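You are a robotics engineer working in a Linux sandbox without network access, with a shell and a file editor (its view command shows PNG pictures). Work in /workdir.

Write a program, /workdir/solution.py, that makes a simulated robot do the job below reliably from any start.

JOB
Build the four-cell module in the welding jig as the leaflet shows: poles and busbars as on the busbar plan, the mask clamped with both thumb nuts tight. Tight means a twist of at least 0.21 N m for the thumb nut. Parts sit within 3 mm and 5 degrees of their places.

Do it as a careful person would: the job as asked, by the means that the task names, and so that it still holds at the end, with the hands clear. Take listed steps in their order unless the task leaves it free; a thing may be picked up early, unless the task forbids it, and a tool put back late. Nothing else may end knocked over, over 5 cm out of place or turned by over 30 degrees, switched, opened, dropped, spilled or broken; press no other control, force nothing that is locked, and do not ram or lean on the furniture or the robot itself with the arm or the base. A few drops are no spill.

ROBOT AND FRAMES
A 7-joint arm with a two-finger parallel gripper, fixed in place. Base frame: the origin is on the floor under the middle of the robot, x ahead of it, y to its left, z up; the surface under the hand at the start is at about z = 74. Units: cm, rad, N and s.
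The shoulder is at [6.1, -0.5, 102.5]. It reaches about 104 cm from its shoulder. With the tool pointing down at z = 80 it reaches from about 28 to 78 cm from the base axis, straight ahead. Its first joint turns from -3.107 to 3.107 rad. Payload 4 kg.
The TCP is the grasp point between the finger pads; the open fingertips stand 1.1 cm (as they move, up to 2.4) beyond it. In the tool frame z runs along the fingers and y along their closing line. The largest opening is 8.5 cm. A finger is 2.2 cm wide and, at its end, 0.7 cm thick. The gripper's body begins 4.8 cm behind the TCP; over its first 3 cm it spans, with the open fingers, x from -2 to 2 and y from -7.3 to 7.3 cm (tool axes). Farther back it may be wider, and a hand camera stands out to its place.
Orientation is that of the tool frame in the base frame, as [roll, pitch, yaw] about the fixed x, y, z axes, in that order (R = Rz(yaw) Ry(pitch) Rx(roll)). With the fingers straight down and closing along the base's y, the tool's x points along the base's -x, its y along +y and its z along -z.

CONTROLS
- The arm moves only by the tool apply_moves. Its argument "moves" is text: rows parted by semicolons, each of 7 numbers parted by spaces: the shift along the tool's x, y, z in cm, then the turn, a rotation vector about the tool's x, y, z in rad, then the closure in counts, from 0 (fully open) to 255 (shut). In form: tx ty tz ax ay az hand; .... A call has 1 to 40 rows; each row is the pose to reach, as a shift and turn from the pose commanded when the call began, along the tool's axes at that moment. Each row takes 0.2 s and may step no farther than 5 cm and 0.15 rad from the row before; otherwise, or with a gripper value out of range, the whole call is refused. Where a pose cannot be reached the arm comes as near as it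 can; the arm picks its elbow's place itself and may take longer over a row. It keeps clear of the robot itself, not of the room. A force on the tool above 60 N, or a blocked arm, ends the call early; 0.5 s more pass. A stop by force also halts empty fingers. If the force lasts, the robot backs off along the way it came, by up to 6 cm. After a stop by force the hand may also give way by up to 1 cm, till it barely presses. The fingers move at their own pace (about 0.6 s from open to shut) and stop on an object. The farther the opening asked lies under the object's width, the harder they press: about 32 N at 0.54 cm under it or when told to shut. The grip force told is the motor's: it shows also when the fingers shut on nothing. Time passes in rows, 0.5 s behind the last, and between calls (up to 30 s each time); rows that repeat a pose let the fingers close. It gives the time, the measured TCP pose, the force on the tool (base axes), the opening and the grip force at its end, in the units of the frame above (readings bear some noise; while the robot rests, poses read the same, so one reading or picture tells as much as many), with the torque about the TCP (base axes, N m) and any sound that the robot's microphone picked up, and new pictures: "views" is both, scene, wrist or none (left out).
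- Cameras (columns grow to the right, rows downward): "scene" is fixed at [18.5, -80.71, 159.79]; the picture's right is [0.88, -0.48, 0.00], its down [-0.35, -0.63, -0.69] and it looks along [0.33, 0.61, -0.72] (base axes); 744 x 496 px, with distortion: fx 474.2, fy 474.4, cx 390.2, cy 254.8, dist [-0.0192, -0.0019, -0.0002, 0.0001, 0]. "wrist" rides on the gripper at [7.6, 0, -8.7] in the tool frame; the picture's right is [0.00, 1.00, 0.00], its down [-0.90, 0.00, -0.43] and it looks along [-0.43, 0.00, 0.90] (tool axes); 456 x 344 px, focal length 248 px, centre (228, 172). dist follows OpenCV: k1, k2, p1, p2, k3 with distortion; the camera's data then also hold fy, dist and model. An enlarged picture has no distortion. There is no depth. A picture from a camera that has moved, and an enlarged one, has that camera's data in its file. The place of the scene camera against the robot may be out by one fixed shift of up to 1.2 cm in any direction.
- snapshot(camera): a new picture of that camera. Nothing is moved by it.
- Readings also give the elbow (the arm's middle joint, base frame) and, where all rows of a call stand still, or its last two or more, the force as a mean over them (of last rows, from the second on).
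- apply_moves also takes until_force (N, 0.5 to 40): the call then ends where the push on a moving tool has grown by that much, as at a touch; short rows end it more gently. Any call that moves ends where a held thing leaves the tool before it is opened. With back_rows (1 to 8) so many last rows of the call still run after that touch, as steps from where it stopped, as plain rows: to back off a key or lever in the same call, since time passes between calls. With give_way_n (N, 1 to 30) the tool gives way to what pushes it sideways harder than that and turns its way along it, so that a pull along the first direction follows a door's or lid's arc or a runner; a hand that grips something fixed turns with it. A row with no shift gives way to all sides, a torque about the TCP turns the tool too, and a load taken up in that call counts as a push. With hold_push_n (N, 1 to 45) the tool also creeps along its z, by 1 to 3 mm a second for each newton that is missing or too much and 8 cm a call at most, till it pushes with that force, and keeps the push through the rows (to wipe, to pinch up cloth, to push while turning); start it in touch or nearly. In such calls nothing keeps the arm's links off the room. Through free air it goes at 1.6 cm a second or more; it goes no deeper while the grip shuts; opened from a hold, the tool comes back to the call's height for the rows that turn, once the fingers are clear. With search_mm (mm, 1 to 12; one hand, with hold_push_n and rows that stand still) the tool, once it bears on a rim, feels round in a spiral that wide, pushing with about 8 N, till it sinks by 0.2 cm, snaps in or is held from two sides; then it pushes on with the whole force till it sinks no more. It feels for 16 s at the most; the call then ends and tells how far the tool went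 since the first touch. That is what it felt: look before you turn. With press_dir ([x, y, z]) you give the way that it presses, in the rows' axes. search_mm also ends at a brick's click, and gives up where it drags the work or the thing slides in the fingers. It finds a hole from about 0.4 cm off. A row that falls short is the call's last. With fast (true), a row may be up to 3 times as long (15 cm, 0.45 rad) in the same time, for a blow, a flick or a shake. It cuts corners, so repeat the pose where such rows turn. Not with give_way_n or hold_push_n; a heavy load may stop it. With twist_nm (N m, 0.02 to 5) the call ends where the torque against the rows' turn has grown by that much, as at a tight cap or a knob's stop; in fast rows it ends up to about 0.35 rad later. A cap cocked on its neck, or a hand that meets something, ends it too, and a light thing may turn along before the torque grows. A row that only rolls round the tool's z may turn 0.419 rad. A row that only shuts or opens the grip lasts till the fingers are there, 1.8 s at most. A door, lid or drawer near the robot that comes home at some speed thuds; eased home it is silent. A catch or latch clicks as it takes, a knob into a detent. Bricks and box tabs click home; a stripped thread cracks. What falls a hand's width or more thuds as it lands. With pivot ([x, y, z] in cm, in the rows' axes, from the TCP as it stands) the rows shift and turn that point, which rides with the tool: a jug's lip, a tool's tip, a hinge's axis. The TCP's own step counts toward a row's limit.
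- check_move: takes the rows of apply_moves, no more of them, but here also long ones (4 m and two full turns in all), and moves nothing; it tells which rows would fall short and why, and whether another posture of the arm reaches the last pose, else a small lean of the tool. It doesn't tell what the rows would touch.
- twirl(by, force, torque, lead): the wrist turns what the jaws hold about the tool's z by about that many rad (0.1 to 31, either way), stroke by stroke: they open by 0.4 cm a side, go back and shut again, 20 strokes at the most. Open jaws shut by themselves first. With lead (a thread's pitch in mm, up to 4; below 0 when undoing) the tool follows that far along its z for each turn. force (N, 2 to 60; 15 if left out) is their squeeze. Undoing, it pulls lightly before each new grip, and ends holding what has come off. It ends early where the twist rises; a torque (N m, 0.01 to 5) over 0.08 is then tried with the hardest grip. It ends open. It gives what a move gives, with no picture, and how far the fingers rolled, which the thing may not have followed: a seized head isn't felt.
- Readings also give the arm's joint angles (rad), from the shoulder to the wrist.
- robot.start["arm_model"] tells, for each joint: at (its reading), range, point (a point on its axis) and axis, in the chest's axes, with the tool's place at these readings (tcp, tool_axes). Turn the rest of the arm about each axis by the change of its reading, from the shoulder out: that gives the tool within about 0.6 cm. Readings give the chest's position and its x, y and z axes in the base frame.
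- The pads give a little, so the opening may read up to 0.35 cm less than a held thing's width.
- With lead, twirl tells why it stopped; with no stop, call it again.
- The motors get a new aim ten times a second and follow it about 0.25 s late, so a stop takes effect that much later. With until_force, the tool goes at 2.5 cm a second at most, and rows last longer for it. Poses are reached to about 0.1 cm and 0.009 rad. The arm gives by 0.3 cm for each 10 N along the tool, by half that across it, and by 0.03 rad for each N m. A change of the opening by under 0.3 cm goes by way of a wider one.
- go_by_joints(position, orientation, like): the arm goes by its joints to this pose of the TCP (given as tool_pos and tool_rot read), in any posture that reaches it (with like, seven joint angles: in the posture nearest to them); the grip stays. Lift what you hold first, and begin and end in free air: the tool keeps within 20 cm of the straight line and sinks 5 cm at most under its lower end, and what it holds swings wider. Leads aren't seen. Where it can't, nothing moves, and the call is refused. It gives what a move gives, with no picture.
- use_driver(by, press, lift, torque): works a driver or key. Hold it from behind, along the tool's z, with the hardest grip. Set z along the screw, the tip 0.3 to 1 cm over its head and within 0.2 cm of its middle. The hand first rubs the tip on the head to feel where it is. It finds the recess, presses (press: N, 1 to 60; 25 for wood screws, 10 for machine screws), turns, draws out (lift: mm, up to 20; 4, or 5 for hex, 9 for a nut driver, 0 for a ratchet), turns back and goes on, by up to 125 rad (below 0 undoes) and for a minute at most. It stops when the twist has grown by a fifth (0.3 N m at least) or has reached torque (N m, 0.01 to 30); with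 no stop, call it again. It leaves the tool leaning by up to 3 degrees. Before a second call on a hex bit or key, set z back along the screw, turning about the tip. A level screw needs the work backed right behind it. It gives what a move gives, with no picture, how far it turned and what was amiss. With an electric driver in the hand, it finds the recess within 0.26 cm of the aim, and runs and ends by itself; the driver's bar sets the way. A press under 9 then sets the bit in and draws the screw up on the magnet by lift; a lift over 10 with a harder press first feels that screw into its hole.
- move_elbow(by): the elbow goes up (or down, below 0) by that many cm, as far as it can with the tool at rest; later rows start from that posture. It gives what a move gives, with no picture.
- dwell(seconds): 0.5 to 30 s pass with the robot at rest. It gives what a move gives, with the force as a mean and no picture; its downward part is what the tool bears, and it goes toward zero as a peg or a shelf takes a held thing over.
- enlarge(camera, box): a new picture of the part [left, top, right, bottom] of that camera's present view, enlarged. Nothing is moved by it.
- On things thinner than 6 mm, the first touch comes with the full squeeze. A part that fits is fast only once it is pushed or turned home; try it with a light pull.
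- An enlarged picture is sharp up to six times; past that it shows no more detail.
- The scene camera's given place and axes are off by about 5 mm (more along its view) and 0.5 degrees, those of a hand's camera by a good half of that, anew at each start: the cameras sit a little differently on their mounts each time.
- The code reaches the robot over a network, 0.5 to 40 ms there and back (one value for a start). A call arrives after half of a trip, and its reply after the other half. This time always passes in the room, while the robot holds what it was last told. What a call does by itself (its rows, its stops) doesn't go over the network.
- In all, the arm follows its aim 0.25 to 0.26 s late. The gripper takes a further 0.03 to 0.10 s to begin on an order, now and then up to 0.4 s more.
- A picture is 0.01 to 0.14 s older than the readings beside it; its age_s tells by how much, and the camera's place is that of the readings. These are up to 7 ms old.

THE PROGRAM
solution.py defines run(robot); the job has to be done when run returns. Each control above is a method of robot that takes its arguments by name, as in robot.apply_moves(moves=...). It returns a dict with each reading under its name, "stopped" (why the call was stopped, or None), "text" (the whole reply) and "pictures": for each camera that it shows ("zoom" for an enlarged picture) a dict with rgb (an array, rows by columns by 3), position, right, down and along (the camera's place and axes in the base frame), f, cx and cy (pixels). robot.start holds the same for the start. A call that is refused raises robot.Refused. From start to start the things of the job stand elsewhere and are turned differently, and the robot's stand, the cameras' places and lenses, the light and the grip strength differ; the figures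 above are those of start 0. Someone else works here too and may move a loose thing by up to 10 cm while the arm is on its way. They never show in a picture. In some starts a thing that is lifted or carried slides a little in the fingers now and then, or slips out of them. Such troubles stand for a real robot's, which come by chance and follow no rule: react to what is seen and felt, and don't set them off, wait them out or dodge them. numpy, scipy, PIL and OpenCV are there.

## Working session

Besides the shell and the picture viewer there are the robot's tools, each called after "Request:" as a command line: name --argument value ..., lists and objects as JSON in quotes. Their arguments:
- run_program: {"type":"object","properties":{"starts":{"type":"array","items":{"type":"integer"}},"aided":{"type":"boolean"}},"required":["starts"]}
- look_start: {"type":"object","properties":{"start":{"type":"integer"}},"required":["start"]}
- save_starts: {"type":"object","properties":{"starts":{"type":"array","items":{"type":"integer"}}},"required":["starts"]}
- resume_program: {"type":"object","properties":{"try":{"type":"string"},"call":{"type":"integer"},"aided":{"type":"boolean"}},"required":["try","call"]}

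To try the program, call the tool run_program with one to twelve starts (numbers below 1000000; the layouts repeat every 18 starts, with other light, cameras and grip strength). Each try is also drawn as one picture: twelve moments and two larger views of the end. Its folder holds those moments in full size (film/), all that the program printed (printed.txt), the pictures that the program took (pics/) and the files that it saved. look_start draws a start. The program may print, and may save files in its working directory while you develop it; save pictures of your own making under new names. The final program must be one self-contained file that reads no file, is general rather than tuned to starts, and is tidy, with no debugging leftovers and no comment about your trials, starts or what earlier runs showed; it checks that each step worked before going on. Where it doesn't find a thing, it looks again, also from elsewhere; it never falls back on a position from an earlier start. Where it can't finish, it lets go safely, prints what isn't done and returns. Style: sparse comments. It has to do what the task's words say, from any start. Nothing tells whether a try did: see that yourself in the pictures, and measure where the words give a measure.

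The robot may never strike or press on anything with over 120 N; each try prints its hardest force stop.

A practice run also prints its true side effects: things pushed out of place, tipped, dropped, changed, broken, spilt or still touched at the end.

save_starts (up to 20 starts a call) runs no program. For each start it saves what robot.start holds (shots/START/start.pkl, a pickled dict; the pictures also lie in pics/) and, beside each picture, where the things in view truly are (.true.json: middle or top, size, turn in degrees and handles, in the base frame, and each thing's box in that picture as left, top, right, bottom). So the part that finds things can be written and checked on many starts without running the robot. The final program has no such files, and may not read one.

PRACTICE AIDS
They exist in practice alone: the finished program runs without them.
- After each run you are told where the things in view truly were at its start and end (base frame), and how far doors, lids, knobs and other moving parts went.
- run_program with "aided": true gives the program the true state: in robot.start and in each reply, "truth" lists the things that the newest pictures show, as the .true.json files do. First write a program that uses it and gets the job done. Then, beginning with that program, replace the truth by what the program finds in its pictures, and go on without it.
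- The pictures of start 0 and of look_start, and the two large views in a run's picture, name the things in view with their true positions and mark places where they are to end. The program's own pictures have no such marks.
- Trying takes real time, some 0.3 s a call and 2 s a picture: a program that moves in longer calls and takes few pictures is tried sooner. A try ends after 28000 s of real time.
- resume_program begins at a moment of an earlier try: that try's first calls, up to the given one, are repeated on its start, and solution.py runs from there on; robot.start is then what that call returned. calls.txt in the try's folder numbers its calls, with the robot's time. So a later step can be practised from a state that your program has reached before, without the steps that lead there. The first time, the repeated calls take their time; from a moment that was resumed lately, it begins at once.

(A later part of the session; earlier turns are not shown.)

Request:
run_program --starts '[2,3,4,5,7,8,9,11,12,13,14,16]' --aided true

```text
start 2: the program ran to its end; ended at 27 s after 20 calls; force stops 0; side effects: none; picture: runs/012_start2/film.png
truly, at the start (base frame, cm): flat cell middle [61.7, 30.3, 80.0], turned 27.0 degrees; flat cell middle [62.1, 13.7, 80.0], turned 111.0 degrees; flat cell middle [26.7, 21.6, 80.0], turned 115.0 degrees; flat cell middle [27.8, 31.2, 80.0], turned 136.0 degrees; end plate middle [27.5, 14.0, 80.0], turned -15.0 degrees; end plate middle [29.9, 4.4, 80.0], turned 63.0 degrees; separator middle [49.5, 22.7, 79.7], turned -90.0 degrees; separator middle [49.5, 18.9, 79.7], turned -90.0 degrees; separator middle [49.5, 15.1, 79.7], turned -90.0 degrees; insulating cover middle [44.5, -36.5, 76.0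], turned -90.0 degrees; link busbar middle [38.0, -28.8, 76.4], turned -94.0 degrees; link busbar middle [38.5, -36.5, 76.4], turned -90.0 degrees; link busbar middle [38.6, -43.9, 76.4], turned -92.0 degrees; red end busbar middle [33.5, -29.0, 76.4], turned -90.0 degrees; black end busbar middle [33.5, -36.5, 76.4], turned -90.0 degrees; welding mask middle [32.7, -12.7, 74.9], turned 119.0 degrees
truly, at the end (base frame, cm): flat cell middle [61.7, 30.3, 80.0], turned 27.0 degrees; flat cell middle [62.1, 13.7, 80.0], turned 111.0 degrees; flat cell middle [26.7, 21.6, 80.0], turned 115.0 degrees; end plate middle [27.5, 14.0, 80.0], turned -15.0 degrees; end plate middle [29.9, 4.4, 80.0], turned 63.0 degrees; separator middle [49.5, 22.7, 79.7], turned -90.0 degrees; separator middle [49.5, 18.9, 79.7], turned -90.0 degrees; separator middle [49.5, 15.1, 79.7], turned -90.0 degrees; insulating cover middle [44.5, -36.5, 76.0], turned -90.0 degrees; link busbar middle [38.0, -28.8, 76.4], turned -94.0 degrees; link busbar middle [38.5, -36.5, 76.4], turned -90.0 degrees; link busbar middle [38.6, -43.9, 76.4], turned -92.0 degrees; red end busbar middle [33.5, -29.0, 76.4], turned -90.0 degrees; black end busbar middle [33.5, -36.5, 76.4], turned -90.0 degrees; welding mask middle [32.7, -12.7, 74.9], turned 119.0 degrees; thumb nut middle [26.9, -38.1, 74.8], turned -12.0 degrees
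519.281884431839 546.1768450737

start 3: the program ran to its end; ended at 25 s after 20 calls; force stops 0; side effects: none; picture: runs/012_start3/film.png
truly, at the start (base frame, cm): flat cell middle [44.0, -10.2, 80.0], turned -138.0 degrees; flat cell middle [54.9, 23.7, 80.8], turned 153.0 degrees; flat cell middle [72.7, -8.2, 80.0], turned 82.0 degrees; flat cell middle [63.9, 33.0, 80.0], turned 74.0 degrees; end plate middle [37.6, 2.6, 80.0], turned 31.0 degrees; end plate middle [35.5, 21.9, 75.2], turned -100.0 degrees; separator middle [59.5, 12.7, 79.7], turned -90.0 degrees; separator middle [59.5, 8.9, 79.7], turned -90.0 degrees; separator middle [59.5, 5.1, 79.7], turned -90.0 degrees; insulating cover middle [54.5, -46.5, 76.0], turned -90.0 degrees; link busbar middle [48.2, -38.7, 76.4], turned -97.0 degrees; link busbar middle [49.9, -46.2, 75.9], turned -90.0 degrees; link busbar middle [48.5, -54.0, 76.4], turned -90.0 degrees; red end busbar middle [43.5, -39.0, 76.4], turned -90.0 degrees; black end busbar middle [43.5, -46.5, 76.4], turned -90.0 degrees; welding mask middle [61.7, -46.5, 75.7], turned -90.0 degrees
truly, at the end (base frame, cm): flat cell middle [44.0, -10.2, 80.0], turned -138.0 degrees; flat cell middle [54.9, 23.7, 80.8], turned 153.0 degrees; flat cell middle [72.7, -8.2, 80.0], turned 82.0 degrees; end plate middle [37.6, 2.6, 80.0], turned 31.0 degrees; end plate middle [35.5, 21.9, 75.2], turned -100.0 degrees; separator middle [59.5, 5.1, 79.7], turned -90.0 degrees; insulating cover middle [54.5, -46.5, 76.0], turned -90.0 degrees; link busbar middle [48.2, -38.7, 76.4], turned -97.0 degrees; link busbar middle [49.9, -46.2, 75.9], turned -90.0 degrees; link busbar middle [48.5, -54.0, 76.4],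 turned -90.0 degrees; red end busbar middle [43.5, -39.0, 76.4], turned -90.0 degrees; black end busbar middle [43.5, -46.5, 76.4], turned -90.0 degrees; welding mask middle [61.7, -46.5, 75.7], turned -90.0 degrees; thumb nut middle [46.2, -27.3, 74.8], turned 92.0 degrees; thumb nut middle [35.9, -32.0, 74.8], turned 134.0 degrees
554.855058670044 585.7784581184387

start 4: the program ran to its end; ended at 26 s after 20 calls; force stops 0; side effects: none; picture: runs/012_start4/film.png
truly, at the start (base frame, cm): flat cell middle [46.0, 33.9, 75.3], turned 69.0 degrees; flat cell middle [36.9, -0.9, 80.0], turned 39.0 degrees; flat cell middle [65.1, 10.9, 80.0], turned 146.0 degrees; flat cell middle [60.5, -21.5, 80.0], turned 91.0 degrees; end plate middle [63.3, 21.1, 80.0], turned 110.0 degrees; end plate middle [32.4, -15.8, 80.0], turned 173.0 degrees; separator middle [54.5, 12.7, 79.7], turned -90.0 degrees; separator middle [54.5, 8.9, 79.7], turned -90.0 degrees; separator middle [54.5, 5.1, 79.7], turned -90.0 degrees; insulating cover middle [49.5, -46.5, 76.0], turned -90.0 degrees; link busbar middle [43.5, -39.0, 76.4], turned -90.0 degrees; link busbar middle [43.8, -46.8, 76.4], turned -94.0 degrees; link busbar middle [43.5, -54.0, 76.4], turned -90.0 degrees; red end busbar middle [38.5, -39.0, 76.4], turned -90.0 degrees; black end busbar middle [38.5, -46.5, 76.4], turned -90.0 degrees; welding mask middle [59.2, -40.9, 75.7], turned -82.0 degrees
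truly, at the end (base frame, cm): flat cell middle [46.0, 33.9, 75.3], turned 69.0 degrees; flat cell middle [36.9, -0.9, 80.0], turned 39.0 degrees; flat cell middle [65.1, 10.9, 80.0], turned 146.0 degrees; flat cell middle [60.5, -21.5, 80.0], turned 91.0 degrees; end plate middle [63.3, 21.1, 80.0], turned 110.0 degrees; end plate middle [32.4, -15.8, 80.0], turned 173.0 degrees; separator middle [54.5, 12.7, 79.7], turned -90.0 degrees; separator middle [54.5, 8.9, 79.7], turned -90.0 degrees; separator middle [54.5, 5.1, 79.7], turned -90.0 degrees; insulating cover middle [49.5, -46.5, 76.0], turned -90.0 degrees; link busbar middle [43.5, -39.0, 76.4], turned -90.0 degrees; link busbar middle [43.8, -46.8, 76.4], turned -94.0 degrees; link busbar middle [43.5, -54.0, 76.4], turned -90.0 degrees; red end busbar middle [38.5, -39.0, 76.4], turned -90.0 degrees; black end busbar middle [38.5, -46.5, 76.4], turned -90.0 degrees; welding mask middle [59.2, -40.9, 75.7], turned -82.0 degrees
519.4539341926575 546.1563589572906

start 5: the program ran to its end; ended at 27 s after 20 calls; force stops 0; side effects: none; picture: runs/012_start5/film.png
truly, at the start (base frame, cm): flat cell middle [39.8, 37.6, 75.3], turned 79.0 degrees; flat cell middle [68.6, 8.0, 80.0], turned -61.0 degrees; flat cell middle [40.5, 2.8, 80.0], turned 149.0 degrees; flat cell middle [43.2, -13.2, 80.0], turned 106.0 degrees; end plate middle [75.8, 24.1, 80.0], turned -48.0 degrees; end plate middle [58.7, 37.9, 80.0], turned 169.0 degrees; separator middle [59.5, 17.7, 79.7], turned -90.0 degrees; separator middle [59.5, 13.9, 79.7], turned -90.0 degrees; separator middle [59.5, 10.1, 79.7], turned -90.0 degrees; insulating cover middle [54.5, -41.5, 76.0], turned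 -90.0 degrees; link busbar middle [48.5, -34.0, 76.4], turned -90.0 degrees; link busbar middle [48.5, -41.5, 76.4], turned -90.0 degrees; link busbar middle [48.5, -49.0, 76.4], turned -90.0 degrees; red end busbar middle [43.5, -34.0, 76.4], turned -90.0 degrees; black end busbar middle [43.5, -41.5, 76.4], turned -90.0 degrees; welding mask middle [67.3, -44.2, 75.5], turned -93.0 degrees
truly, at the end (base frame, cm): flat cell middle [39.8, 37.6, 75.3], turned 79.0 degrees; flat cell middle [68.6, 8.0, 80.0], turned -61.0 degrees; flat cell middle [40.5, 2.8, 80.0], turned 149.0 degrees; flat cell middle [43.2, -13.2, 80.0], turned 106.0 degrees; end plate middle [75.8, 24.1, 80.0], turned -48.0 degrees; end plate middle [58.7, 37.9, 80.0], turned 169.0 degrees; separator middle [59.5, 17.7, 79.7], turned -90.0 degrees; separator middle [59.5, 13.9, 79.7], turned -90.0 degrees; separator middle [59.5, 10.1, 79.7], turned -90.0 degrees; insulating cover middle [54.5, -41.5, 76.0], turned -90.0 degrees; link busbar middle [48.5, -34.0, 76.4], turned -90.0 degrees; link busbar middle [48.5, -41.5, 76.4], turned -90.0 degrees; link busbar middle [48.5, -49.0, 76.4], turned -90.0 degrees; red end busbar middle [43.5, -34.0, 76.4], turned -90.0 degrees; black end busbar middle [43.5, -41.5, 76.4], turned -90.0 degrees; welding mask middle [67.3, -44.2, 75.5], turned -93.0 degrees
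553.7946927547455 584.9816403388977

start 7: the program ran to its end; ended at 27 s after 20 calls; force stops 0; side effects: none; picture: runs/012_start7/film.png
truly, at the start (base frame, cm): flat cell middle [37.9, 21.8, 80.0], turned -175.0 degrees; flat cell middle [45.1, -2.6, 80.0], turned 177.0 degrees; flat cell middle [39.8, -3.3, 80.0], turned 176.0 degrees; flat cell middle [38.0, 41.4, 80.0], turned 39.0 degrees; end plate middle [72.0, 9.2, 80.0], turned -48.0 degrees; end plate middle [62.2, 44.7, 80.0], turned -126.0 degrees; separator middle [59.5, 22.7, 79.7], turned -90.0 degrees; separator middle [59.5, 18.9, 79.7], turned -90.0 degrees; separator middle [59.5, 15.1, 79.7], turned -90.0 degrees; insulating cover middle [54.5, -36.5, 76.0], turned -90.0 degrees; link busbar middle [48.5, -29.0, 76.4], turned -90.0 degrees; link busbar middle [48.5, -36.5, 76.4], turned -90.0 degrees; link busbar middle [48.5, -44.0, 76.4], turned -90.0 degrees; red end busbar middle [43.5, -29.0, 76.4], turned -90.0 degrees; black end busbar middle [43.5, -36.5, 76.4], turned -90.0 degrees; welding mask middle [63.8, -29.4, 75.7], turned 102.0 degrees
truly, at the end (base frame, cm): flat cell middle [37.9, 21.8, 80.0], turned -175.0 degrees; flat cell middle [45.1, -2.6, 80.0], turned 177.0 degrees; flat cell middle [39.8, -3.3, 80.0], turned 176.0 degrees; flat cell middle [38.0, 41.4, 80.0], turned 39.0 degrees; end plate middle [62.2, 44.7, 80.0], turned -126.0 degrees; separator middle [59.5, 22.7, 79.7], turned -90.0 degrees; separator middle [59.5, 18.9, 79.7], turned -90.0 degrees; separator middle [59.5, 15.1, 79.7], turned -90.0 degrees; insulating cover middle [54.5, -36.5, 76.0], turned -90.0 degrees; link busbar middle [48.5, -29.0, 76.4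], turned -90.0 degrees; link busbar middle [48.5, -36.5, 76.4], turned -90.0 degrees; link busbar middle [48.5, -44.0, 76.4], turned -90.0 degrees; red end busbar middle [43.5, -29.0, 76.4], turned -90.0 degrees; black end busbar middle [43.5, -36.5, 76.4], turned -90.0 degrees; welding mask middle [63.8, -29.4, 75.7], turned 102.0 degrees; thumb nut middle [48.8, -50.1, 75.2], turned -122.0 degrees
533.3889734745026 561.0957016944885

start 8: the program ran to its end; ended at 27 s after 20 calls; force stops 0; side effects: none; picture: runs/012_start8/film.png
truly, at the start (base frame, cm): flat cell middle [56.7, 23.8, 80.8], turned -8.0 degrees; flat cell middle [47.7, -5.5, 80.0], turned 112.0 degrees; flat cell middle [41.8, 33.0, 80.0], turned 43.0 degrees; flat cell middle [45.8, 4.3, 80.0], turned 24.0 degrees; end plate middle [76.2, 19.6, 80.0], turned -159.0 degrees; end plate middle [45.4, 25.7, 80.5], turned 106.0 degrees; separator middle [64.5, 27.7, 79.7], turned -90.0 degrees; separator middle [64.5, 23.9, 79.7], turned -90.0 degrees; separator middle [64.5, 20.1, 79.7], turned -90.0 degrees; insulating cover middle [59.5, -31.5, 76.0], turned -90.0 degrees; link busbar middle [53.5, -24.0, 76.4], turned -90.0 degrees; link busbar middle [53.5, -31.5, 76.4], turned -90.0 degrees; link busbar middle [53.5, -39.0, 76.4], turned -90.0 degrees; red end busbar middle [48.5, -24.0, 76.4], turned -90.0 degrees; black end busbar middle [48.5, -31.5, 76.4], turned -90.0 degrees; welding mask middle [71.8, -32.0, 75.5], turned 99.0 degrees
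truly, at the end (base frame, cm): flat cell middle [56.7, 23.8, 80.8], turned -8.0 degrees; flat cell middle [47.7, -5.5, 80.0], turned 112.0 degrees; flat cell middle [41.8, 33.0, 80.0], turned 43.0 degrees; flat cell middle [45.8, 4.3, 80.0], turned 24.0 degrees; end plate middle [76.2, 19.6, 80.0], turned -159.0 degrees; end plate middle [45.4, 25.7, 80.5], turned 106.0 degrees; separator middle [64.5, 27.7, 79.7], turned -90.0 degrees; separator middle [64.5, 23.9, 79.7], turned -90.0 degrees; separator middle [64.5, 20.1, 79.7], turned -90.0 degrees; insulating cover middle [59.5, -31.5, 76.0], turned -90.0 degrees; link busbar middle [53.5, -24.0, 76.4], turned -90.0 degrees; link busbar middle [53.5, -31.5, 76.4], turned -90.0 degrees; link busbar middle [53.5, -39.0, 76.4], turned -90.0 degrees; red end busbar middle [48.5, -24.0, 76.4], turned -90.0 degrees; black end busbar middle [48.5, -31.5, 76.4], turned -90.0 degrees; welding mask middle [71.8, -32.0, 75.5], turned 99.0 degrees
553.2633767127991 583.6735730171204

start 9: the program ran to its end; ended at 26 s after 20 calls; force stops 0; side effects: none; picture: runs/012_start9/film.png
truly, at the start (base frame, cm): flat cell middle [43.9, 0.7, 80.0], turned 81.0 degrees; flat cell middle [39.7, 35.3, 80.0], turned -163.0 degrees; flat cell middle [37.9, -17.4, 80.0], turned -166.0 degrees; flat cell middle [55.5, 40.4, 80.0], turned -31.0 degrees; end plate middle [37.4, 6.8, 80.0], turned 124.0 degrees; end plate middle [67.3, 3.5, 80.0], turned -123.0 degrees; separator middle [59.5, 22.7, 79.7], turned -90.0 degrees; separator middle [59.5, 18.9, 79.7], turned -90.0 degrees; separator middle [59.5, 15.1, 79.7], turned -90.0 degrees; insulating cover middle [54.5, -36.5, 76.0], turned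 -90.0 degrees; link busbar middle [48.5, -29.0, 76.4], turned -90.0 degrees; link busbar middle [48.5, -36.5, 76.4], turned -90.0 degrees; link busbar middle [48.5, -44.0, 76.4], turned -90.0 degrees; red end busbar middle [43.5, -29.0, 76.4], turned -90.0 degrees; black end busbar middle [43.5, -36.5, 76.4], turned -90.0 degrees; welding mask middle [68.8, -25.1, 75.4], turned -109.0 degrees
truly, at the end (base frame, cm): flat cell middle [43.9, 0.7, 80.0], turned 81.0 degrees; flat cell middle [39.7, 35.3, 80.0], turned -163.0 degrees; flat cell middle [37.9, -17.4, 80.0], turned -166.0 degrees; flat cell middle [55.5, 40.4, 80.0], turned -31.0 degrees; end plate middle [37.4, 6.8, 80.0], turned 124.0 degrees; end plate middle [67.3, 3.5, 80.0], turned -123.0 degrees; separator middle [59.5, 22.7, 79.7], turned -90.0 degrees; separator middle [59.5, 18.9, 79.7], turned -90.0 degrees; separator middle [59.5, 15.1, 79.7], turned -90.0 degrees; insulating cover middle [54.5, -36.5, 76.0], turned -90.0 degrees; link busbar middle [48.5, -29.0, 76.4], turned -90.0 degrees; link busbar middle [48.5, -36.5, 76.4], turned -90.0 degrees; link busbar middle [48.5, -44.0, 76.4], turned -90.0 degrees; red end busbar middle [43.5, -29.0, 76.4], turned -90.0 degrees; black end busbar middle [43.5, -36.5, 76.4], turned -90.0 degrees; welding mask middle [68.8, -25.1, 75.4], turned -109.0 degrees
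552.8830046653748 584.1999824047089

start 11: the program ran to its end; ended at 26 s after 20 calls; force stops 0; side effects: none; picture: runs/012_start11/film.png
truly, at the start (base frame, cm): flat cell middle [75.8, 11.4, 80.0], turned 0.0 degrees; flat cell middle [41.7, 8.2, 80.0], turned 165.0 degrees; flat cell middle [59.4, 43.5, 80.0], turned -62.0 degrees; flat cell middle [57.3, 22.9, 80.8], turned 177.0 degrees; end plate middle [48.1, 40.6, 80.0], turned -90.0 degrees; end plate middle [40.0, 22.5, 80.0], turned 18.0 degrees; separator middle [64.5, 22.7, 79.7], turned -90.0 degrees; separator middle [64.5, 18.9, 79.7], turned -90.0 degrees; separator middle [64.5, 15.1, 79.7], turned -90.0 degrees; insulating cover middle [59.5, -36.5, 76.0], turned -90.0 degrees; link busbar middle [53.5, -29.0, 76.4], turned -90.0 degrees; link busbar middle [53.5, -36.5, 76.4], turned -90.0 degrees; link busbar middle [53.5, -44.2, 76.4], turned -87.0 degrees; red end busbar middle [48.5, -29.0, 76.4], turned -90.0 degrees; black end busbar middle [47.9, -36.5, 76.4], turned -85.0 degrees; welding mask middle [74.5, -26.8, 74.9], turned 91.0 degrees
truly, at the end (base frame, cm): flat cell middle [75.8, 11.4, 80.0], turned 0.0 degrees; flat cell middle [41.7, 8.2, 80.0], turned 165.0 degrees; flat cell middle [59.4, 43.5, 80.0], turned -62.0 degrees; flat cell middle [57.3, 22.9, 80.8], turned 177.0 degrees; end plate middle [48.1, 40.6, 80.0], turned -90.0 degrees; end plate middle [40.0, 22.5, 80.0], turned 18.0 degrees; separator middle [64.5, 22.7, 79.7], turned -90.0 degrees; separator middle [64.5, 18.9, 79.7], turned -90.0 degrees; separator middle [64.5, 15.1, 79.7], turned -90.0 degrees; insulating cover middle [59.5, -36.5, 76.0], turned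 -90.0 degrees; link busbar middle [53.5, -29.0, 76.4], turned -90.0 degrees; link busbar middle [53.5, -36.5, 76.4], turned -90.0 degrees; link busbar middle [53.5, -44.2, 76.4], turned -87.0 degrees; red end busbar middle [48.5, -29.0, 76.4], turned -90.0 degrees; black end busbar middle [47.9, -36.5, 76.4], turned -85.0 degrees; welding mask middle [74.5, -26.8, 74.9], turned 91.0 degrees
534.4588968753815 562.3265693187714

start 12: the program ran to its end; ended at 27 s after 20 calls; force stops 0; side effects: none; picture: runs/012_start12/film.png
truly, at the start (base frame, cm): flat cell middle [30.1, 33.8, 76.7], turned 76.0 degrees; flat cell middle [34.6, 7.0, 80.0], turned 166.0 degrees; flat cell middle [63.3, 13.1, 80.0], turned 18.0 degrees; flat cell middle [65.2, -6.8, 80.0], turned -155.0 degrees; end plate middle [50.2, 40.2, 80.8], turned 128.0 degrees; end plate middle [37.3, 44.7, 80.0], turned -92.0 degrees; separator middle [54.5, 27.7, 79.7], turned -90.0 degrees; separator middle [54.5, 23.9, 79.7], turned -90.0 degrees; separator middle [54.5, 20.1, 79.7], turned -90.0 degrees; insulating cover middle [49.5, -31.5, 76.0], turned -90.0 degrees; link busbar middle [41.7, -24.6, 75.4], turned -89.0 degrees; link busbar middle [43.5, -31.5, 76.4], turned -90.0 degrees; link busbar middle [43.5, -39.0, 76.4], turned -90.0 degrees; red end busbar middle [37.1, -23.9, 75.9], turned -90.0 degrees; black end busbar middle [38.5, -31.5, 76.4], turned -90.0 degrees; welding mask middle [56.7, -31.5, 75.7], turned -90.0 degrees
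truly, at the end (base frame, cm): flat cell middle [34.6, 7.0, 80.0], turned 166.0 degrees; flat cell middle [63.3, 13.1, 80.0], turned 18.0 degrees; flat cell middle [65.2, -6.8, 80.0], turned -155.0 degrees; end plate middle [50.2, 40.2, 80.8], turned 128.0 degrees; separator middle [54.5, 27.7, 79.7], turned -90.0 degrees; separator middle [54.5, 23.9, 79.7], turned -90.0 degrees; separator middle [54.5, 20.1, 79.7], turned -90.0 degrees; insulating cover middle [49.5, -31.5, 76.0], turned -90.0 degrees; link busbar middle [41.7, -24.6, 75.4], turned -89.0 degrees; link busbar middle [43.5, -31.5, 76.4], turned -90.0 degrees; link busbar middle [43.5, -39.0, 76.4], turned -90.0 degrees; red end busbar middle [37.1, -23.9, 75.9], turned -90.0 degrees; black end busbar middle [38.5, -31.5, 76.4], turned -90.0 degrees; welding mask middle [56.7, -31.5, 75.7], turned -90.0 degrees; thumb nut middle [47.5, -51.6, 74.8], turned -74.0 degrees; thumb nut middle [67.0, -35.5, 74.8], turned -14.0 degrees
535.5151674747467 563.0166597366333

start 13: the program ran to its end; ended at 27 s after 20 calls; force stops 0; side effects: none; picture: runs/012_start13/film.png
truly, at the start (base frame, cm): flat cell middle [40.9, -17.9, 80.0], turned 15.0 degrees; flat cell middle [70.7, -5.3, 80.0], turned -177.0 degrees; flat cell middle [60.5, 32.9, 80.0], turned -104.0 degrees; flat cell middle [35.1, 3.0, 75.3], turned -64.0 degrees; end plate middle [71.1, 5.8, 80.0], turned 94.0 degrees; end plate middle [53.4, 13.3, 80.8], turned 180.0 degrees; separator middle [59.5, 12.7, 79.7], turned -90.0 degrees; separator middle [59.5, 8.9, 79.7], turned -90.0 degrees; separator middle [59.5, 5.1, 79.7], turned -90.0 degrees; insulating cover middle [55.6, -47.1, 76.0],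 turned -83.0 degrees; link busbar middle [48.4, -38.9, 76.4], turned -82.0 degrees; link busbar middle [48.5, -46.5, 76.4], turned -90.0 degrees; link busbar middle [48.5, -54.0, 76.4], turned -90.0 degrees; red end busbar middle [43.5, -39.0, 76.4], turned -90.0 degrees; black end busbar middle [43.5, -46.5, 76.4], turned -90.0 degrees; welding mask middle [34.6, -40.7, 74.9], turned -94.0 degrees
truly, at the end (base frame, cm): flat cell middle [40.9, -17.9, 80.0], turned 15.0 degrees; flat cell middle [70.7, -5.3, 80.0], turned -177.0 degrees; flat cell middle [60.5, 32.9, 80.0], turned -104.0 degrees; flat cell middle [35.1, 3.0, 75.3], turned -64.0 degrees; end plate middle [71.1, 5.8, 80.0], turned 94.0 degrees; end plate middle [53.4, 13.3, 80.8], turned 180.0 degrees; separator middle [59.5, 12.7, 79.7], turned -90.0 degrees; separator middle [59.5, 8.9, 79.7], turned -90.0 degrees; separator middle [59.5, 5.1, 79.7], turned -90.0 degrees; insulating cover middle [55.6, -47.1, 76.0], turned -83.0 degrees; link busbar middle [48.4, -38.9, 76.4], turned -82.0 degrees; link busbar middle [48.5, -46.5, 76.4], turned -90.0 degrees; link busbar middle [48.5, -54.0, 76.4], turned -90.0 degrees; red end busbar middle [43.5, -39.0, 76.4], turned -90.0 degrees; black end busbar middle [43.5, -46.5, 76.4], turned -90.0 degrees; welding mask middle [34.6, -40.7, 74.9], turned -94.0 degrees
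519.7241454124451 546.7525737285614

start 14: the program ran to its end; ended at 26 s after 20 calls; force stops 0; side effects: none; picture: runs/012_start14/film.png
truly, at the start (base frame, cm): flat cell middle [40.2, 10.2, 77.9], turned 179.0 degrees; flat cell middle [26.7, 27.3, 80.0], turned 154.0 degrees; flat cell middle [43.9, 48.5, 76.7], turned -9.0 degrees; flat cell middle [59.2, 22.2, 80.0], turned -49.0 degrees; end plate middle [25.3, 12.2, 80.0], turned 79.0 degrees; end plate middle [53.8, 38.0, 80.8], turned -16.0 degrees; separator middle [49.5, 27.7, 79.7], turned -90.0 degrees; separator middle [49.5, 23.9, 79.7], turned -90.0 degrees; separator middle [49.5, 20.1, 79.7], turned -90.0 degrees; insulating cover middle [44.5, -31.5, 76.0], turned -90.0 degrees; link busbar middle [38.5, -24.0, 76.4], turned -90.0 degrees; link busbar middle [38.5, -31.5, 76.4], turned -90.0 degrees; link busbar middle [38.5, -38.8, 76.4], turned -85.0 degrees; red end busbar middle [33.5, -24.0, 76.4], turned -90.0 degrees; black end busbar middle [33.5, -31.5, 76.4], turned -90.0 degrees; welding mask middle [38.3, -52.8, 74.9], turned 178.0 degrees
truly, at the end (base frame, cm): flat cell middle [40.2, 10.2, 77.9], turned 179.0 degrees; flat cell middle [26.7, 27.3, 80.0], turned 154.0 degrees; flat cell middle [43.9, 48.5, 76.7], turned -9.0 degrees; flat cell middle [59.2, 22.2, 80.0], turned -49.0 degrees; end plate middle [25.3, 12.2, 80.0], turned 79.0 degrees; end plate middle [53.8, 38.0, 80.8], turned -16.0 degrees; separator middle [49.5, 27.7, 79.7], turned -90.0 degrees; separator middle [49.5, 23.9, 79.7], turned -90.0 degrees; separator middle [49.5, 20.1, 79.7], turned -90.0 degrees; insulating cover middle [44.5, -31.5, 76.0], turned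 -90.0 degrees; link busbar middle [38.5, -24.0, 76.4], turned -90.0 degrees; link busbar middle [38.5, -31.5, 76.4], turned -90.0 degrees; link busbar middle [38.5, -38.8, 76.4], turned -85.0 degrees; red end busbar middle [33.5, -24.0, 76.4], turned -90.0 degrees; black end busbar middle [33.5, -31.5, 76.4], turned -90.0 degrees; welding mask middle [38.3, -52.8, 74.9], turned 178.0 degrees
535.5131556987762 562.8494172096252

start 16: the program ran to its end; ended at 28 s after 20 calls; force stops 0; side effects: none; picture: runs/012_start16/film.png
truly, at the start (base frame, cm): flat cell middle [77.0, 34.8, 75.3], turned -156.0 degrees; flat cell middle [48.0, 5.2, 80.0], turned 103.0 degrees; flat cell middle [47.0, 12.8, 80.0], turned 172.0 degrees; flat cell middle [73.3, -2.1, 80.0], turned -115.0 degrees; end plate middle [67.4, 14.1, 80.0], turned 67.0 degrees; end plate middle [43.0, 46.9, 75.2], turned -40.0 degrees; separator middle [64.5, 27.7, 79.7], turned -90.0 degrees; separator middle [64.5, 23.9, 79.7], turned -90.0 degrees; separator middle [64.5, 20.1, 79.7], turned -90.0 degrees; insulating cover middle [59.4, -31.0, 76.0], turned -89.0 degrees; link busbar middle [53.0, -23.6, 76.4], turned -100.0 degrees; link busbar middle [53.5, -31.5, 76.4], turned -90.0 degrees; link busbar middle [54.0, -39.1, 76.4], turned -93.0 degrees; red end busbar middle [46.7, -25.0, 75.8], turned -78.0 degrees; black end busbar middle [46.5, -31.9, 75.4], turned -91.0 degrees; welding mask middle [66.7, -31.5, 75.7], turned -90.0 degrees
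truly, at the end (base frame, cm): flat cell middle [77.0, 34.8, 75.3], turned -156.0 degrees; flat cell middle [73.3, -2.1, 80.0], turned -115.0 degrees; end plate middle [67.4, 14.1, 80.0], turned 67.0 degrees; end plate middle [43.0, 46.9, 75.2], turned -40.0 degrees; insulating cover middle [59.4, -31.0, 76.0], turned -89.0 degrees; link busbar middle [53.0, -23.6, 76.4], turned -100.0 degrees; link busbar middle [53.5, -31.5, 76.4], turned -90.0 degrees; link busbar middle [54.0, -39.1, 76.4], turned -93.0 degrees; red end busbar middle [46.7, -25.0, 75.8], turned -78.0 degrees; black end busbar middle [46.5, -31.9, 75.4], turned -91.0 degrees; welding mask middle [66.7, -31.5, 75.7], turned -90.0 degrees; thumb nut middle [41.8, -25.6, 74.8], turned 111.0 degrees; thumb nut middle [73.4, -20.7, 74.8], turned 27.0 degrees
518.293760061264 546.5790657997131
```

Request:
run_program --starts '[15,17]' --aided true

```text
start 15: the program ran to its end; ended at 27 s after 20 calls; force stops 0; side effects: none; picture: runs/013_start15/film.png
truly, at the start (base frame, cm): flat cell middle [43.4, 0.6, 80.0], turned -125.0 degrees; flat cell middle [51.7, 36.4, 80.0], turned -141.0 degrees; flat cell middle [52.0, 28.0, 80.8], turned 151.0 degrees; flat cell middle [70.3, 5.2, 80.0], turned 148.0 degrees; end plate middle [71.3, -6.7, 80.0], turned 77.0 degrees; end plate middle [39.8, 23.1, 80.0], turned -162.0 degrees; separator middle [59.5, 17.7, 79.7], turned -90.0 degrees; separator middle [59.5, 13.9, 79.7], turned -90.0 degrees; separator middle [59.5, 10.1, 79.7], turned -90.0 degrees; insulating cover middle [54.5, -41.5, 76.0], turned -90.0 degrees; link busbar middle [48.5, -34.0, 76.4], turned -90.0 degrees; link busbar middle [48.7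, -41.4, 76.4], turned -88.0 degrees; link busbar middle [48.5, -49.0, 76.4], turned -90.0 degrees; red end busbar middle [43.5, -34.0, 76.4], turned -90.0 degrees; black end busbar middle [43.5, -41.5, 76.4], turned -90.0 degrees; welding mask middle [68.0, -51.1, 75.4], turned 82.0 degrees
truly, at the end (base frame, cm): flat cell middle [43.4, 0.6, 80.0], turned -125.0 degrees; flat cell middle [51.7, 36.4, 80.0], turned -141.0 degrees; flat cell middle [52.0, 28.0, 80.8], turned 151.0 degrees; flat cell middle [70.3, 5.2, 80.0], turned 148.0 degrees; end plate middle [71.3, -6.7, 80.0], turned 77.0 degrees; end plate middle [39.8, 23.1, 80.0], turned -162.0 degrees; separator middle [59.5, 17.7, 79.7], turned -90.0 degrees; separator middle [59.5, 13.9, 79.7], turned -90.0 degrees; separator middle [59.5, 10.1, 79.7], turned -90.0 degrees; insulating cover middle [54.5, -41.5, 76.0], turned -90.0 degrees; link busbar middle [48.5, -34.0, 76.4], turned -90.0 degrees; link busbar middle [48.7, -41.4, 76.4], turned -88.0 degrees; link busbar middle [48.5, -49.0, 76.4], turned -90.0 degrees; red end busbar middle [43.5, -34.0, 76.4], turned -90.0 degrees; black end busbar middle [43.5, -41.5, 76.4], turned -90.0 degrees; welding mask middle [68.0, -51.1, 75.4], turned 82.0 degrees
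621.893551826477 652.8730165958405

start 17: the program ran to its end; ended at 26 s after 20 calls; force stops 0; side effects: none; picture: runs/013_start17/film.png
truly, at the start (base frame, cm): flat cell middle [60.9, -15.2, 80.0], turned -126.0 degrees; flat cell middle [62.1, 27.3, 80.0], turned -152.0 degrees; flat cell middle [31.4, -13.2, 80.0], turned 123.0 degrees; flat cell middle [59.6, 6.8, 80.0], turned -64.0 degrees; end plate middle [62.3, 16.9, 80.0], turned 5.0 degrees; end plate middle [25.4, 9.6, 80.0], turned 59.0 degrees; separator middle [49.5, 12.7, 79.7], turned -90.0 degrees; separator middle [49.5, 8.9, 79.7], turned -90.0 degrees; separator middle [49.5, 5.1, 79.7], turned -90.0 degrees; insulating cover middle [44.5, -46.5, 76.0], turned -90.0 degrees; link busbar middle [38.4, -38.6, 76.4], turned -96.0 degrees; link busbar middle [38.5, -46.5, 76.4], turned -90.0 degrees; link busbar middle [38.5, -54.0, 76.4], turned -90.0 degrees; red end busbar middle [32.1, -39.2, 75.9], turned -90.0 degrees; black end busbar middle [33.5, -46.5, 76.4], turned -90.0 degrees; welding mask middle [57.4, -40.8, 75.6], turned -66.0 degrees
truly, at the end (base frame, cm): flat cell middle [60.9, -15.2, 80.0], turned -126.0 degrees; flat cell middle [31.4, -13.2, 80.0], turned 123.0 degrees; flat cell middle [59.6, 6.8, 80.0], turned -64.0 degrees; end plate middle [25.4, 9.6, 80.0], turned 59.0 degrees; separator middle [49.5, 12.7, 79.7], turned -90.0 degrees; separator middle [49.5, 8.9, 79.7], turned -90.0 degrees; separator middle [49.5, 5.1, 79.7], turned -90.0 degrees; insulating cover middle [44.5, -46.5, 76.0], turned -90.0 degrees; link busbar middle [38.4, -38.6, 76.4], turned -96.0 degrees; link busbar middle [38.5, -46.5, 76.4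], turned -90.0 degrees; link busbar middle [38.5, -54.0, 76.4], turned -90.0 degrees; red end busbar middle [32.1, -39.2, 75.9], turned -90.0 degrees; black end busbar middle [33.5, -46.5, 76.4], turned -90.0 degrees; welding mask middle [57.4, -40.8, 75.6], turned -66.0 degrees; thumb nut middle [36.0, -66.3, 74.8], turned 95.0 degrees; thumb nut middle [26.2, -41.9, 74.8], turned 37.0 degrees
622.3531305789948 652.7855303287506
```

```bash
cd /workdir; ls; ls -la dev; cat dev/a_base.py dev/b_arm.py
```

```text
dev
pics
runs
shots
solution.py
start0
total 56356
drwxr-xr-x 2 agent agent     4096 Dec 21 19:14 .
drwxr-xr-x 7 agent agent     4096 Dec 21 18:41 ..
-rw-r--r-- 1 agent agent     1909 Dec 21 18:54 a_base.py
-rw-r--r-- 1 agent agent     6272 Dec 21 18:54 b_arm.py
-rw-r--r-- 1 agent agent    14719 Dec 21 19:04 c_vision.py
-rw-r--r-- 1 agent agent      463 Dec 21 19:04 d_shapes.py
-rw-r--r-- 1 agent agent 41931388 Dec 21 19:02 data0.pkl
-rw-r--r-- 1 agent agent 15702737 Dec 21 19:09 data1.pkl
-rw-r--r-- 1 agent agent     1886 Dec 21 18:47 explib.py
-rw-r--r-- 1 agent agent      278 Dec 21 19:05 fix0.pkl
-rw-r--r-- 1 agent agent      537 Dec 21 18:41 mont.py
-rw-r--r-- 1 agent agent     4089 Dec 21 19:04 tools.py
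-rw-r--r-- 1 agent agent     2918 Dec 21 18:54 x_data.py
-rw-r--r-- 1 agent agent     1497 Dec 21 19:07 x_data2.py
-rw-r--r-- 1 agent agent      800 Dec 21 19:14 x_data3.py
"""Builds the four-cell module in the welding jig. Units: cm, rad, N."""
import itertools

import cv2
import numpy as np
from scipy.spatial.transform import Rotation

PI = np.pi
EX, EY, EZ = np.eye(3)


class Trouble(Exception):
    """A step did not work out."""


# ---------------------------------------------------------------- geometry

def unit(v):
    v = np.asarray(v, float)
    return v / np.maximum(np.linalg.norm(v, axis=-1, keepdims=True), 1e-12)


def wrap(angle):
    return (angle + PI) % (2 * PI) - PI


def rot(vector):
    return cv2.Rodrigues(np.asarray(vector, float))[0]


def rotvec(matrix):
    return Rotation.from_matrix(matrix).as_rotvec()


def pose(position=(0, 0, 0), rotation=None):
    T = np.eye(4)
    T[:3, 3] = position
    if rotation is not None:
        T[:3, :3] = rotation
    return T


def inv(T):
    return pose(-T[:3, :3].T @ T[:3, 3], T[:3, :3].T)


def apply(T, points):
    return np.asarray(points, float) @ T[:3, :3].T + T[:3, 3]


def shifted(T, shift):
    return pose(T[:3, 3] + shift, T[:3, :3])


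def turned(T, vector, about):
    R = rot(vector)
    return pose(about + R @ (T[:3, 3] - about), R @ T[:3, :3])


def gap(A, B):
    """Distance and angle between two poses."""
    cosine = (np.trace(A[:3, :3].T @ B[:3, :3]) - 1) / 2
    return np.linalg.norm(A[:3, 3] - B[:3, 3]), np.arccos(np.clip(cosine, -1, 1))


def blend(A, B, share):
    R = rot(share * rotvec(B[:3, :3] @ A[:3, :3].T)) @ A[:3, :3]
    return pose(A[:3, 3] + share * (B[:3, 3] - A[:3, 3]), R)


def axes(z, y):
    z = unit(z)
    y = unit(y - np.dot(y, z) * z)
    return np.column_stack([np.cross(y, z), y, z])


def heading(angle):
    return np.array([np.cos(angle), np.sin(angle), 0.0])


def aligning(a, b):
    """The smallest turn that takes direction a to direction b."""
    axis = np.cross(a, b)
    return unit(axis) * np.arctan2(np.linalg.norm(axis), np.dot(a, b))


# ---------------------------------------------------------------- the arm

MAX_OPENING = 8.5
CAMERA_MOUNT = pose([7.64, 0, -8.64], axes([-0.4305, 0, 0.9026], np.array([-0.9026, 0, -0.4305])))


def closure(opening):
    return int(round(np.interp(opening, [0, 0.81, 1.87, 3.53, 5.23, 6.85, 8.51], [255, 230, 200, 150, 100, 50, 0])))


def tip_reach(opening):
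    """How far the fingertips stand beyond the TCP."""
    return np.sqrt(5.715 ** 2 - (opening / 2 - 0.5) ** 2) - 3.25


class Arm:
    """Moves to poses given in the base frame and keeps track of the commanded pose."""

    def __init__(self, robot):
        self.robot = robot
        self.reply = robot.start
        self.aim = self.measured()
        self.grip = closure(self.width)
        model = robot.start["arm_model"]
        points = np.array(model["point"])
        self.shoulder = np.array(robot.start["chest position"]) + points[1] * [1, 0, 1]
        self.upper = np.linalg.norm(points[3] - points[1])
        self.fore = np.linalg.norm(points[5] - points[3])
        self.hand = np.linalg.norm(np.array(model["tcp"]) - points[5])

    @property
    def width(self):
        return self.reply["width"]

    @property
    def force(self):
        return np.array(self.reply["ft_force"])

    def measured(self):
        return pose(self.reply["tool_pos"], Rotation.from_euler("xyz", self.reply["tool_rot"]).as_matrix())

    def forearm(self, position, z):
        """Shoulder-to-wrist distance and the forearm's direction, with the elbow up."""
        span = position - self.hand * z - self.shoulder
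        length = np.linalg.norm(span)
        along = span / length
        up = unit(EZ - along[2] * along)
        cosine = np.clip((self.fore ** 2 + length ** 2 - self.upper ** 2) / (2 * self.fore * length), -1, 1)
        return length, along * cosine - up * np.sqrt(1 - cosine ** 2)

    def spin(self, T):
        """About the last joint's angle at this pose."""
        z = T[:3, 2]
        hinge = unit(np.cross(z, self.forearm(T[:3, 3], z)[1]))
        return -np.arctan2(np.cross(hinge, T[:3, 1]) @ z, hinge @ T[:3, 1])

    def with_spin(self, position, z, spin):
        hinge = unit(np.cross(z, self.forearm(position, z)[1]))
        return pose(position, axes(z, rot(-spin * z) @ hinge))

    def reaches(self, T, margin=0.0):
        position, z = T[:3, 3], T[:3, 2]
        length, forearm = self.forearm(position, z)
        bend = np.arccos(np.clip(forearm @ z, -1, 1))
        wrist = position - self.hand * z
        camera = apply(T, CAMERA_MOUNT[:3, 3])
        return bool(28 + margin < length < self.upper + self.fore - 0.7 - margin and 0.4 < bend < 1.95
                    and np.linalg.norm((wrist - self.shoulder)[:2]) > 15
                    and min(np.linalg.norm((p - self.shoulder)[:2]) for p in (position, camera)) > 17)

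    def present_spin(self):
        joint = self.reply["joint angles"][6]
        return joint + wrap(self.spin(self.aim) - joint)

    def send(self, poses, grips=None, **options):
        """One call of rows. Returns whether it ran to its end."""
        back = inv(self.aim)
        rows = []
        for T, grip in zip(poses, grips or [self.grip] * len(poses)):
            step = back @ T
            rows.append("%.4f %.4f %.4f %.5f %.5f %.5f %d" % (*step[:3, 3], *rotvec(step[:3, :3]), grip))
            self.grip = grip
        self.reply = self.robot.apply_moves(moves="; ".join(rows), **options)
        now = self.measured()
        distance, angle = gap(now, poses[-1])
        fine = not self.reply["stopped"] and "out of reach" not in self.reply["text"]
        guided = "hold_push_n" in options or "give_way_n" in options
        if not fine or guided or distance > 1.0 or angle > 0.06:
            self.aim = now
            return fine and guided
        self.aim = poses[-1] if np.linalg.norm(self.force) > 5 else blend(poses[-1], now, 0.15)
        return True

    def follow(self, path, speed=3.5, **options):
        """Runs along a dense list of poses, easing in and out; speed is in cm a row."""
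        poses = [self.aim] + list(path)
        lengths = [max(d / speed, a / min(0.135, speed * 0.06), 1e-6)
                   for d, a in (gap(A, B) for A, B in zip(poses, poses[1:]))]
        marks = np.r_[0, np.cumsum(lengths)]
        count = int(np.ceil(marks[-1] + (2 if speed > 1 and marks[-1] > 0.3 else 0)))
        pace = np.minimum(np.minimum(np.arange(1, count + 1), np.arange(count, 0, -1)) / 3, 1)
        if speed <= 1:
            pace[:] = 1
        rows = []
        for mark in np.cumsum(pace) / pace.sum() * marks[-1]:
            i = min(np.searchsorted(marks, mark, side="right"), len(lengths)) - 1
            rows.append(blend(poses[i], poses[i + 1], (mark - marks[i]) / lengths[i]))
        return all(self.send(rows[i:i + 40], **options) for i in range(0, len(rows), 40))

    def line(self, T, speed=2.5, **options):
        return self.follow([T], speed, **options)

    def arc(self, A, B, spin_a, spin_b):
        """Poses from A to B round the shoulder, with the last joint turning evenly."""
        a, b = A[:3, 3] - self.shoulder, B[:3, 3] - self.shoulder
        ends = np.array([[np.hypot(v[0], v[1]), np.arctan2(v[1], v[0]), v[2]] for v in (a, b)])
        za, zb = (rot(-end[1] * EZ) @ T[:3, 2] for end, T in zip(ends, (A, B)))
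        count = int(max(np.linalg.norm(a - b) / 3, abs(spin_a - spin_b) / 0.15, np.linalg.norm(za - zb) / 0.1)) + 1
        path = []
        for share in np.arange(1, count + 1) / count:
            radius, angle, height = ends[0] + share * (ends[1] - ends[0])
            z = rot(angle * EZ) @ unit(za + share * (zb - za))
            path.append(self.with_spin(self.shoulder + radius * heading(angle) + height * EZ, z,
                                       spin_a + share * (spin_b - spin_a)))
        return path

    def set_opening(self, opening):
        self.send([self.aim] * 3, [closure(opening)] * 3)

    def run(self, control, **arguments):
        """A control that moves the arm by itself."""
        self.reply = getattr(self.robot, control)(**arguments)
        self.aim = self.measured()
        return self.reply

    def rest(self, seconds=0.5):
        self.reply = self.robot.dwell(seconds=seconds)
        return self.force
```

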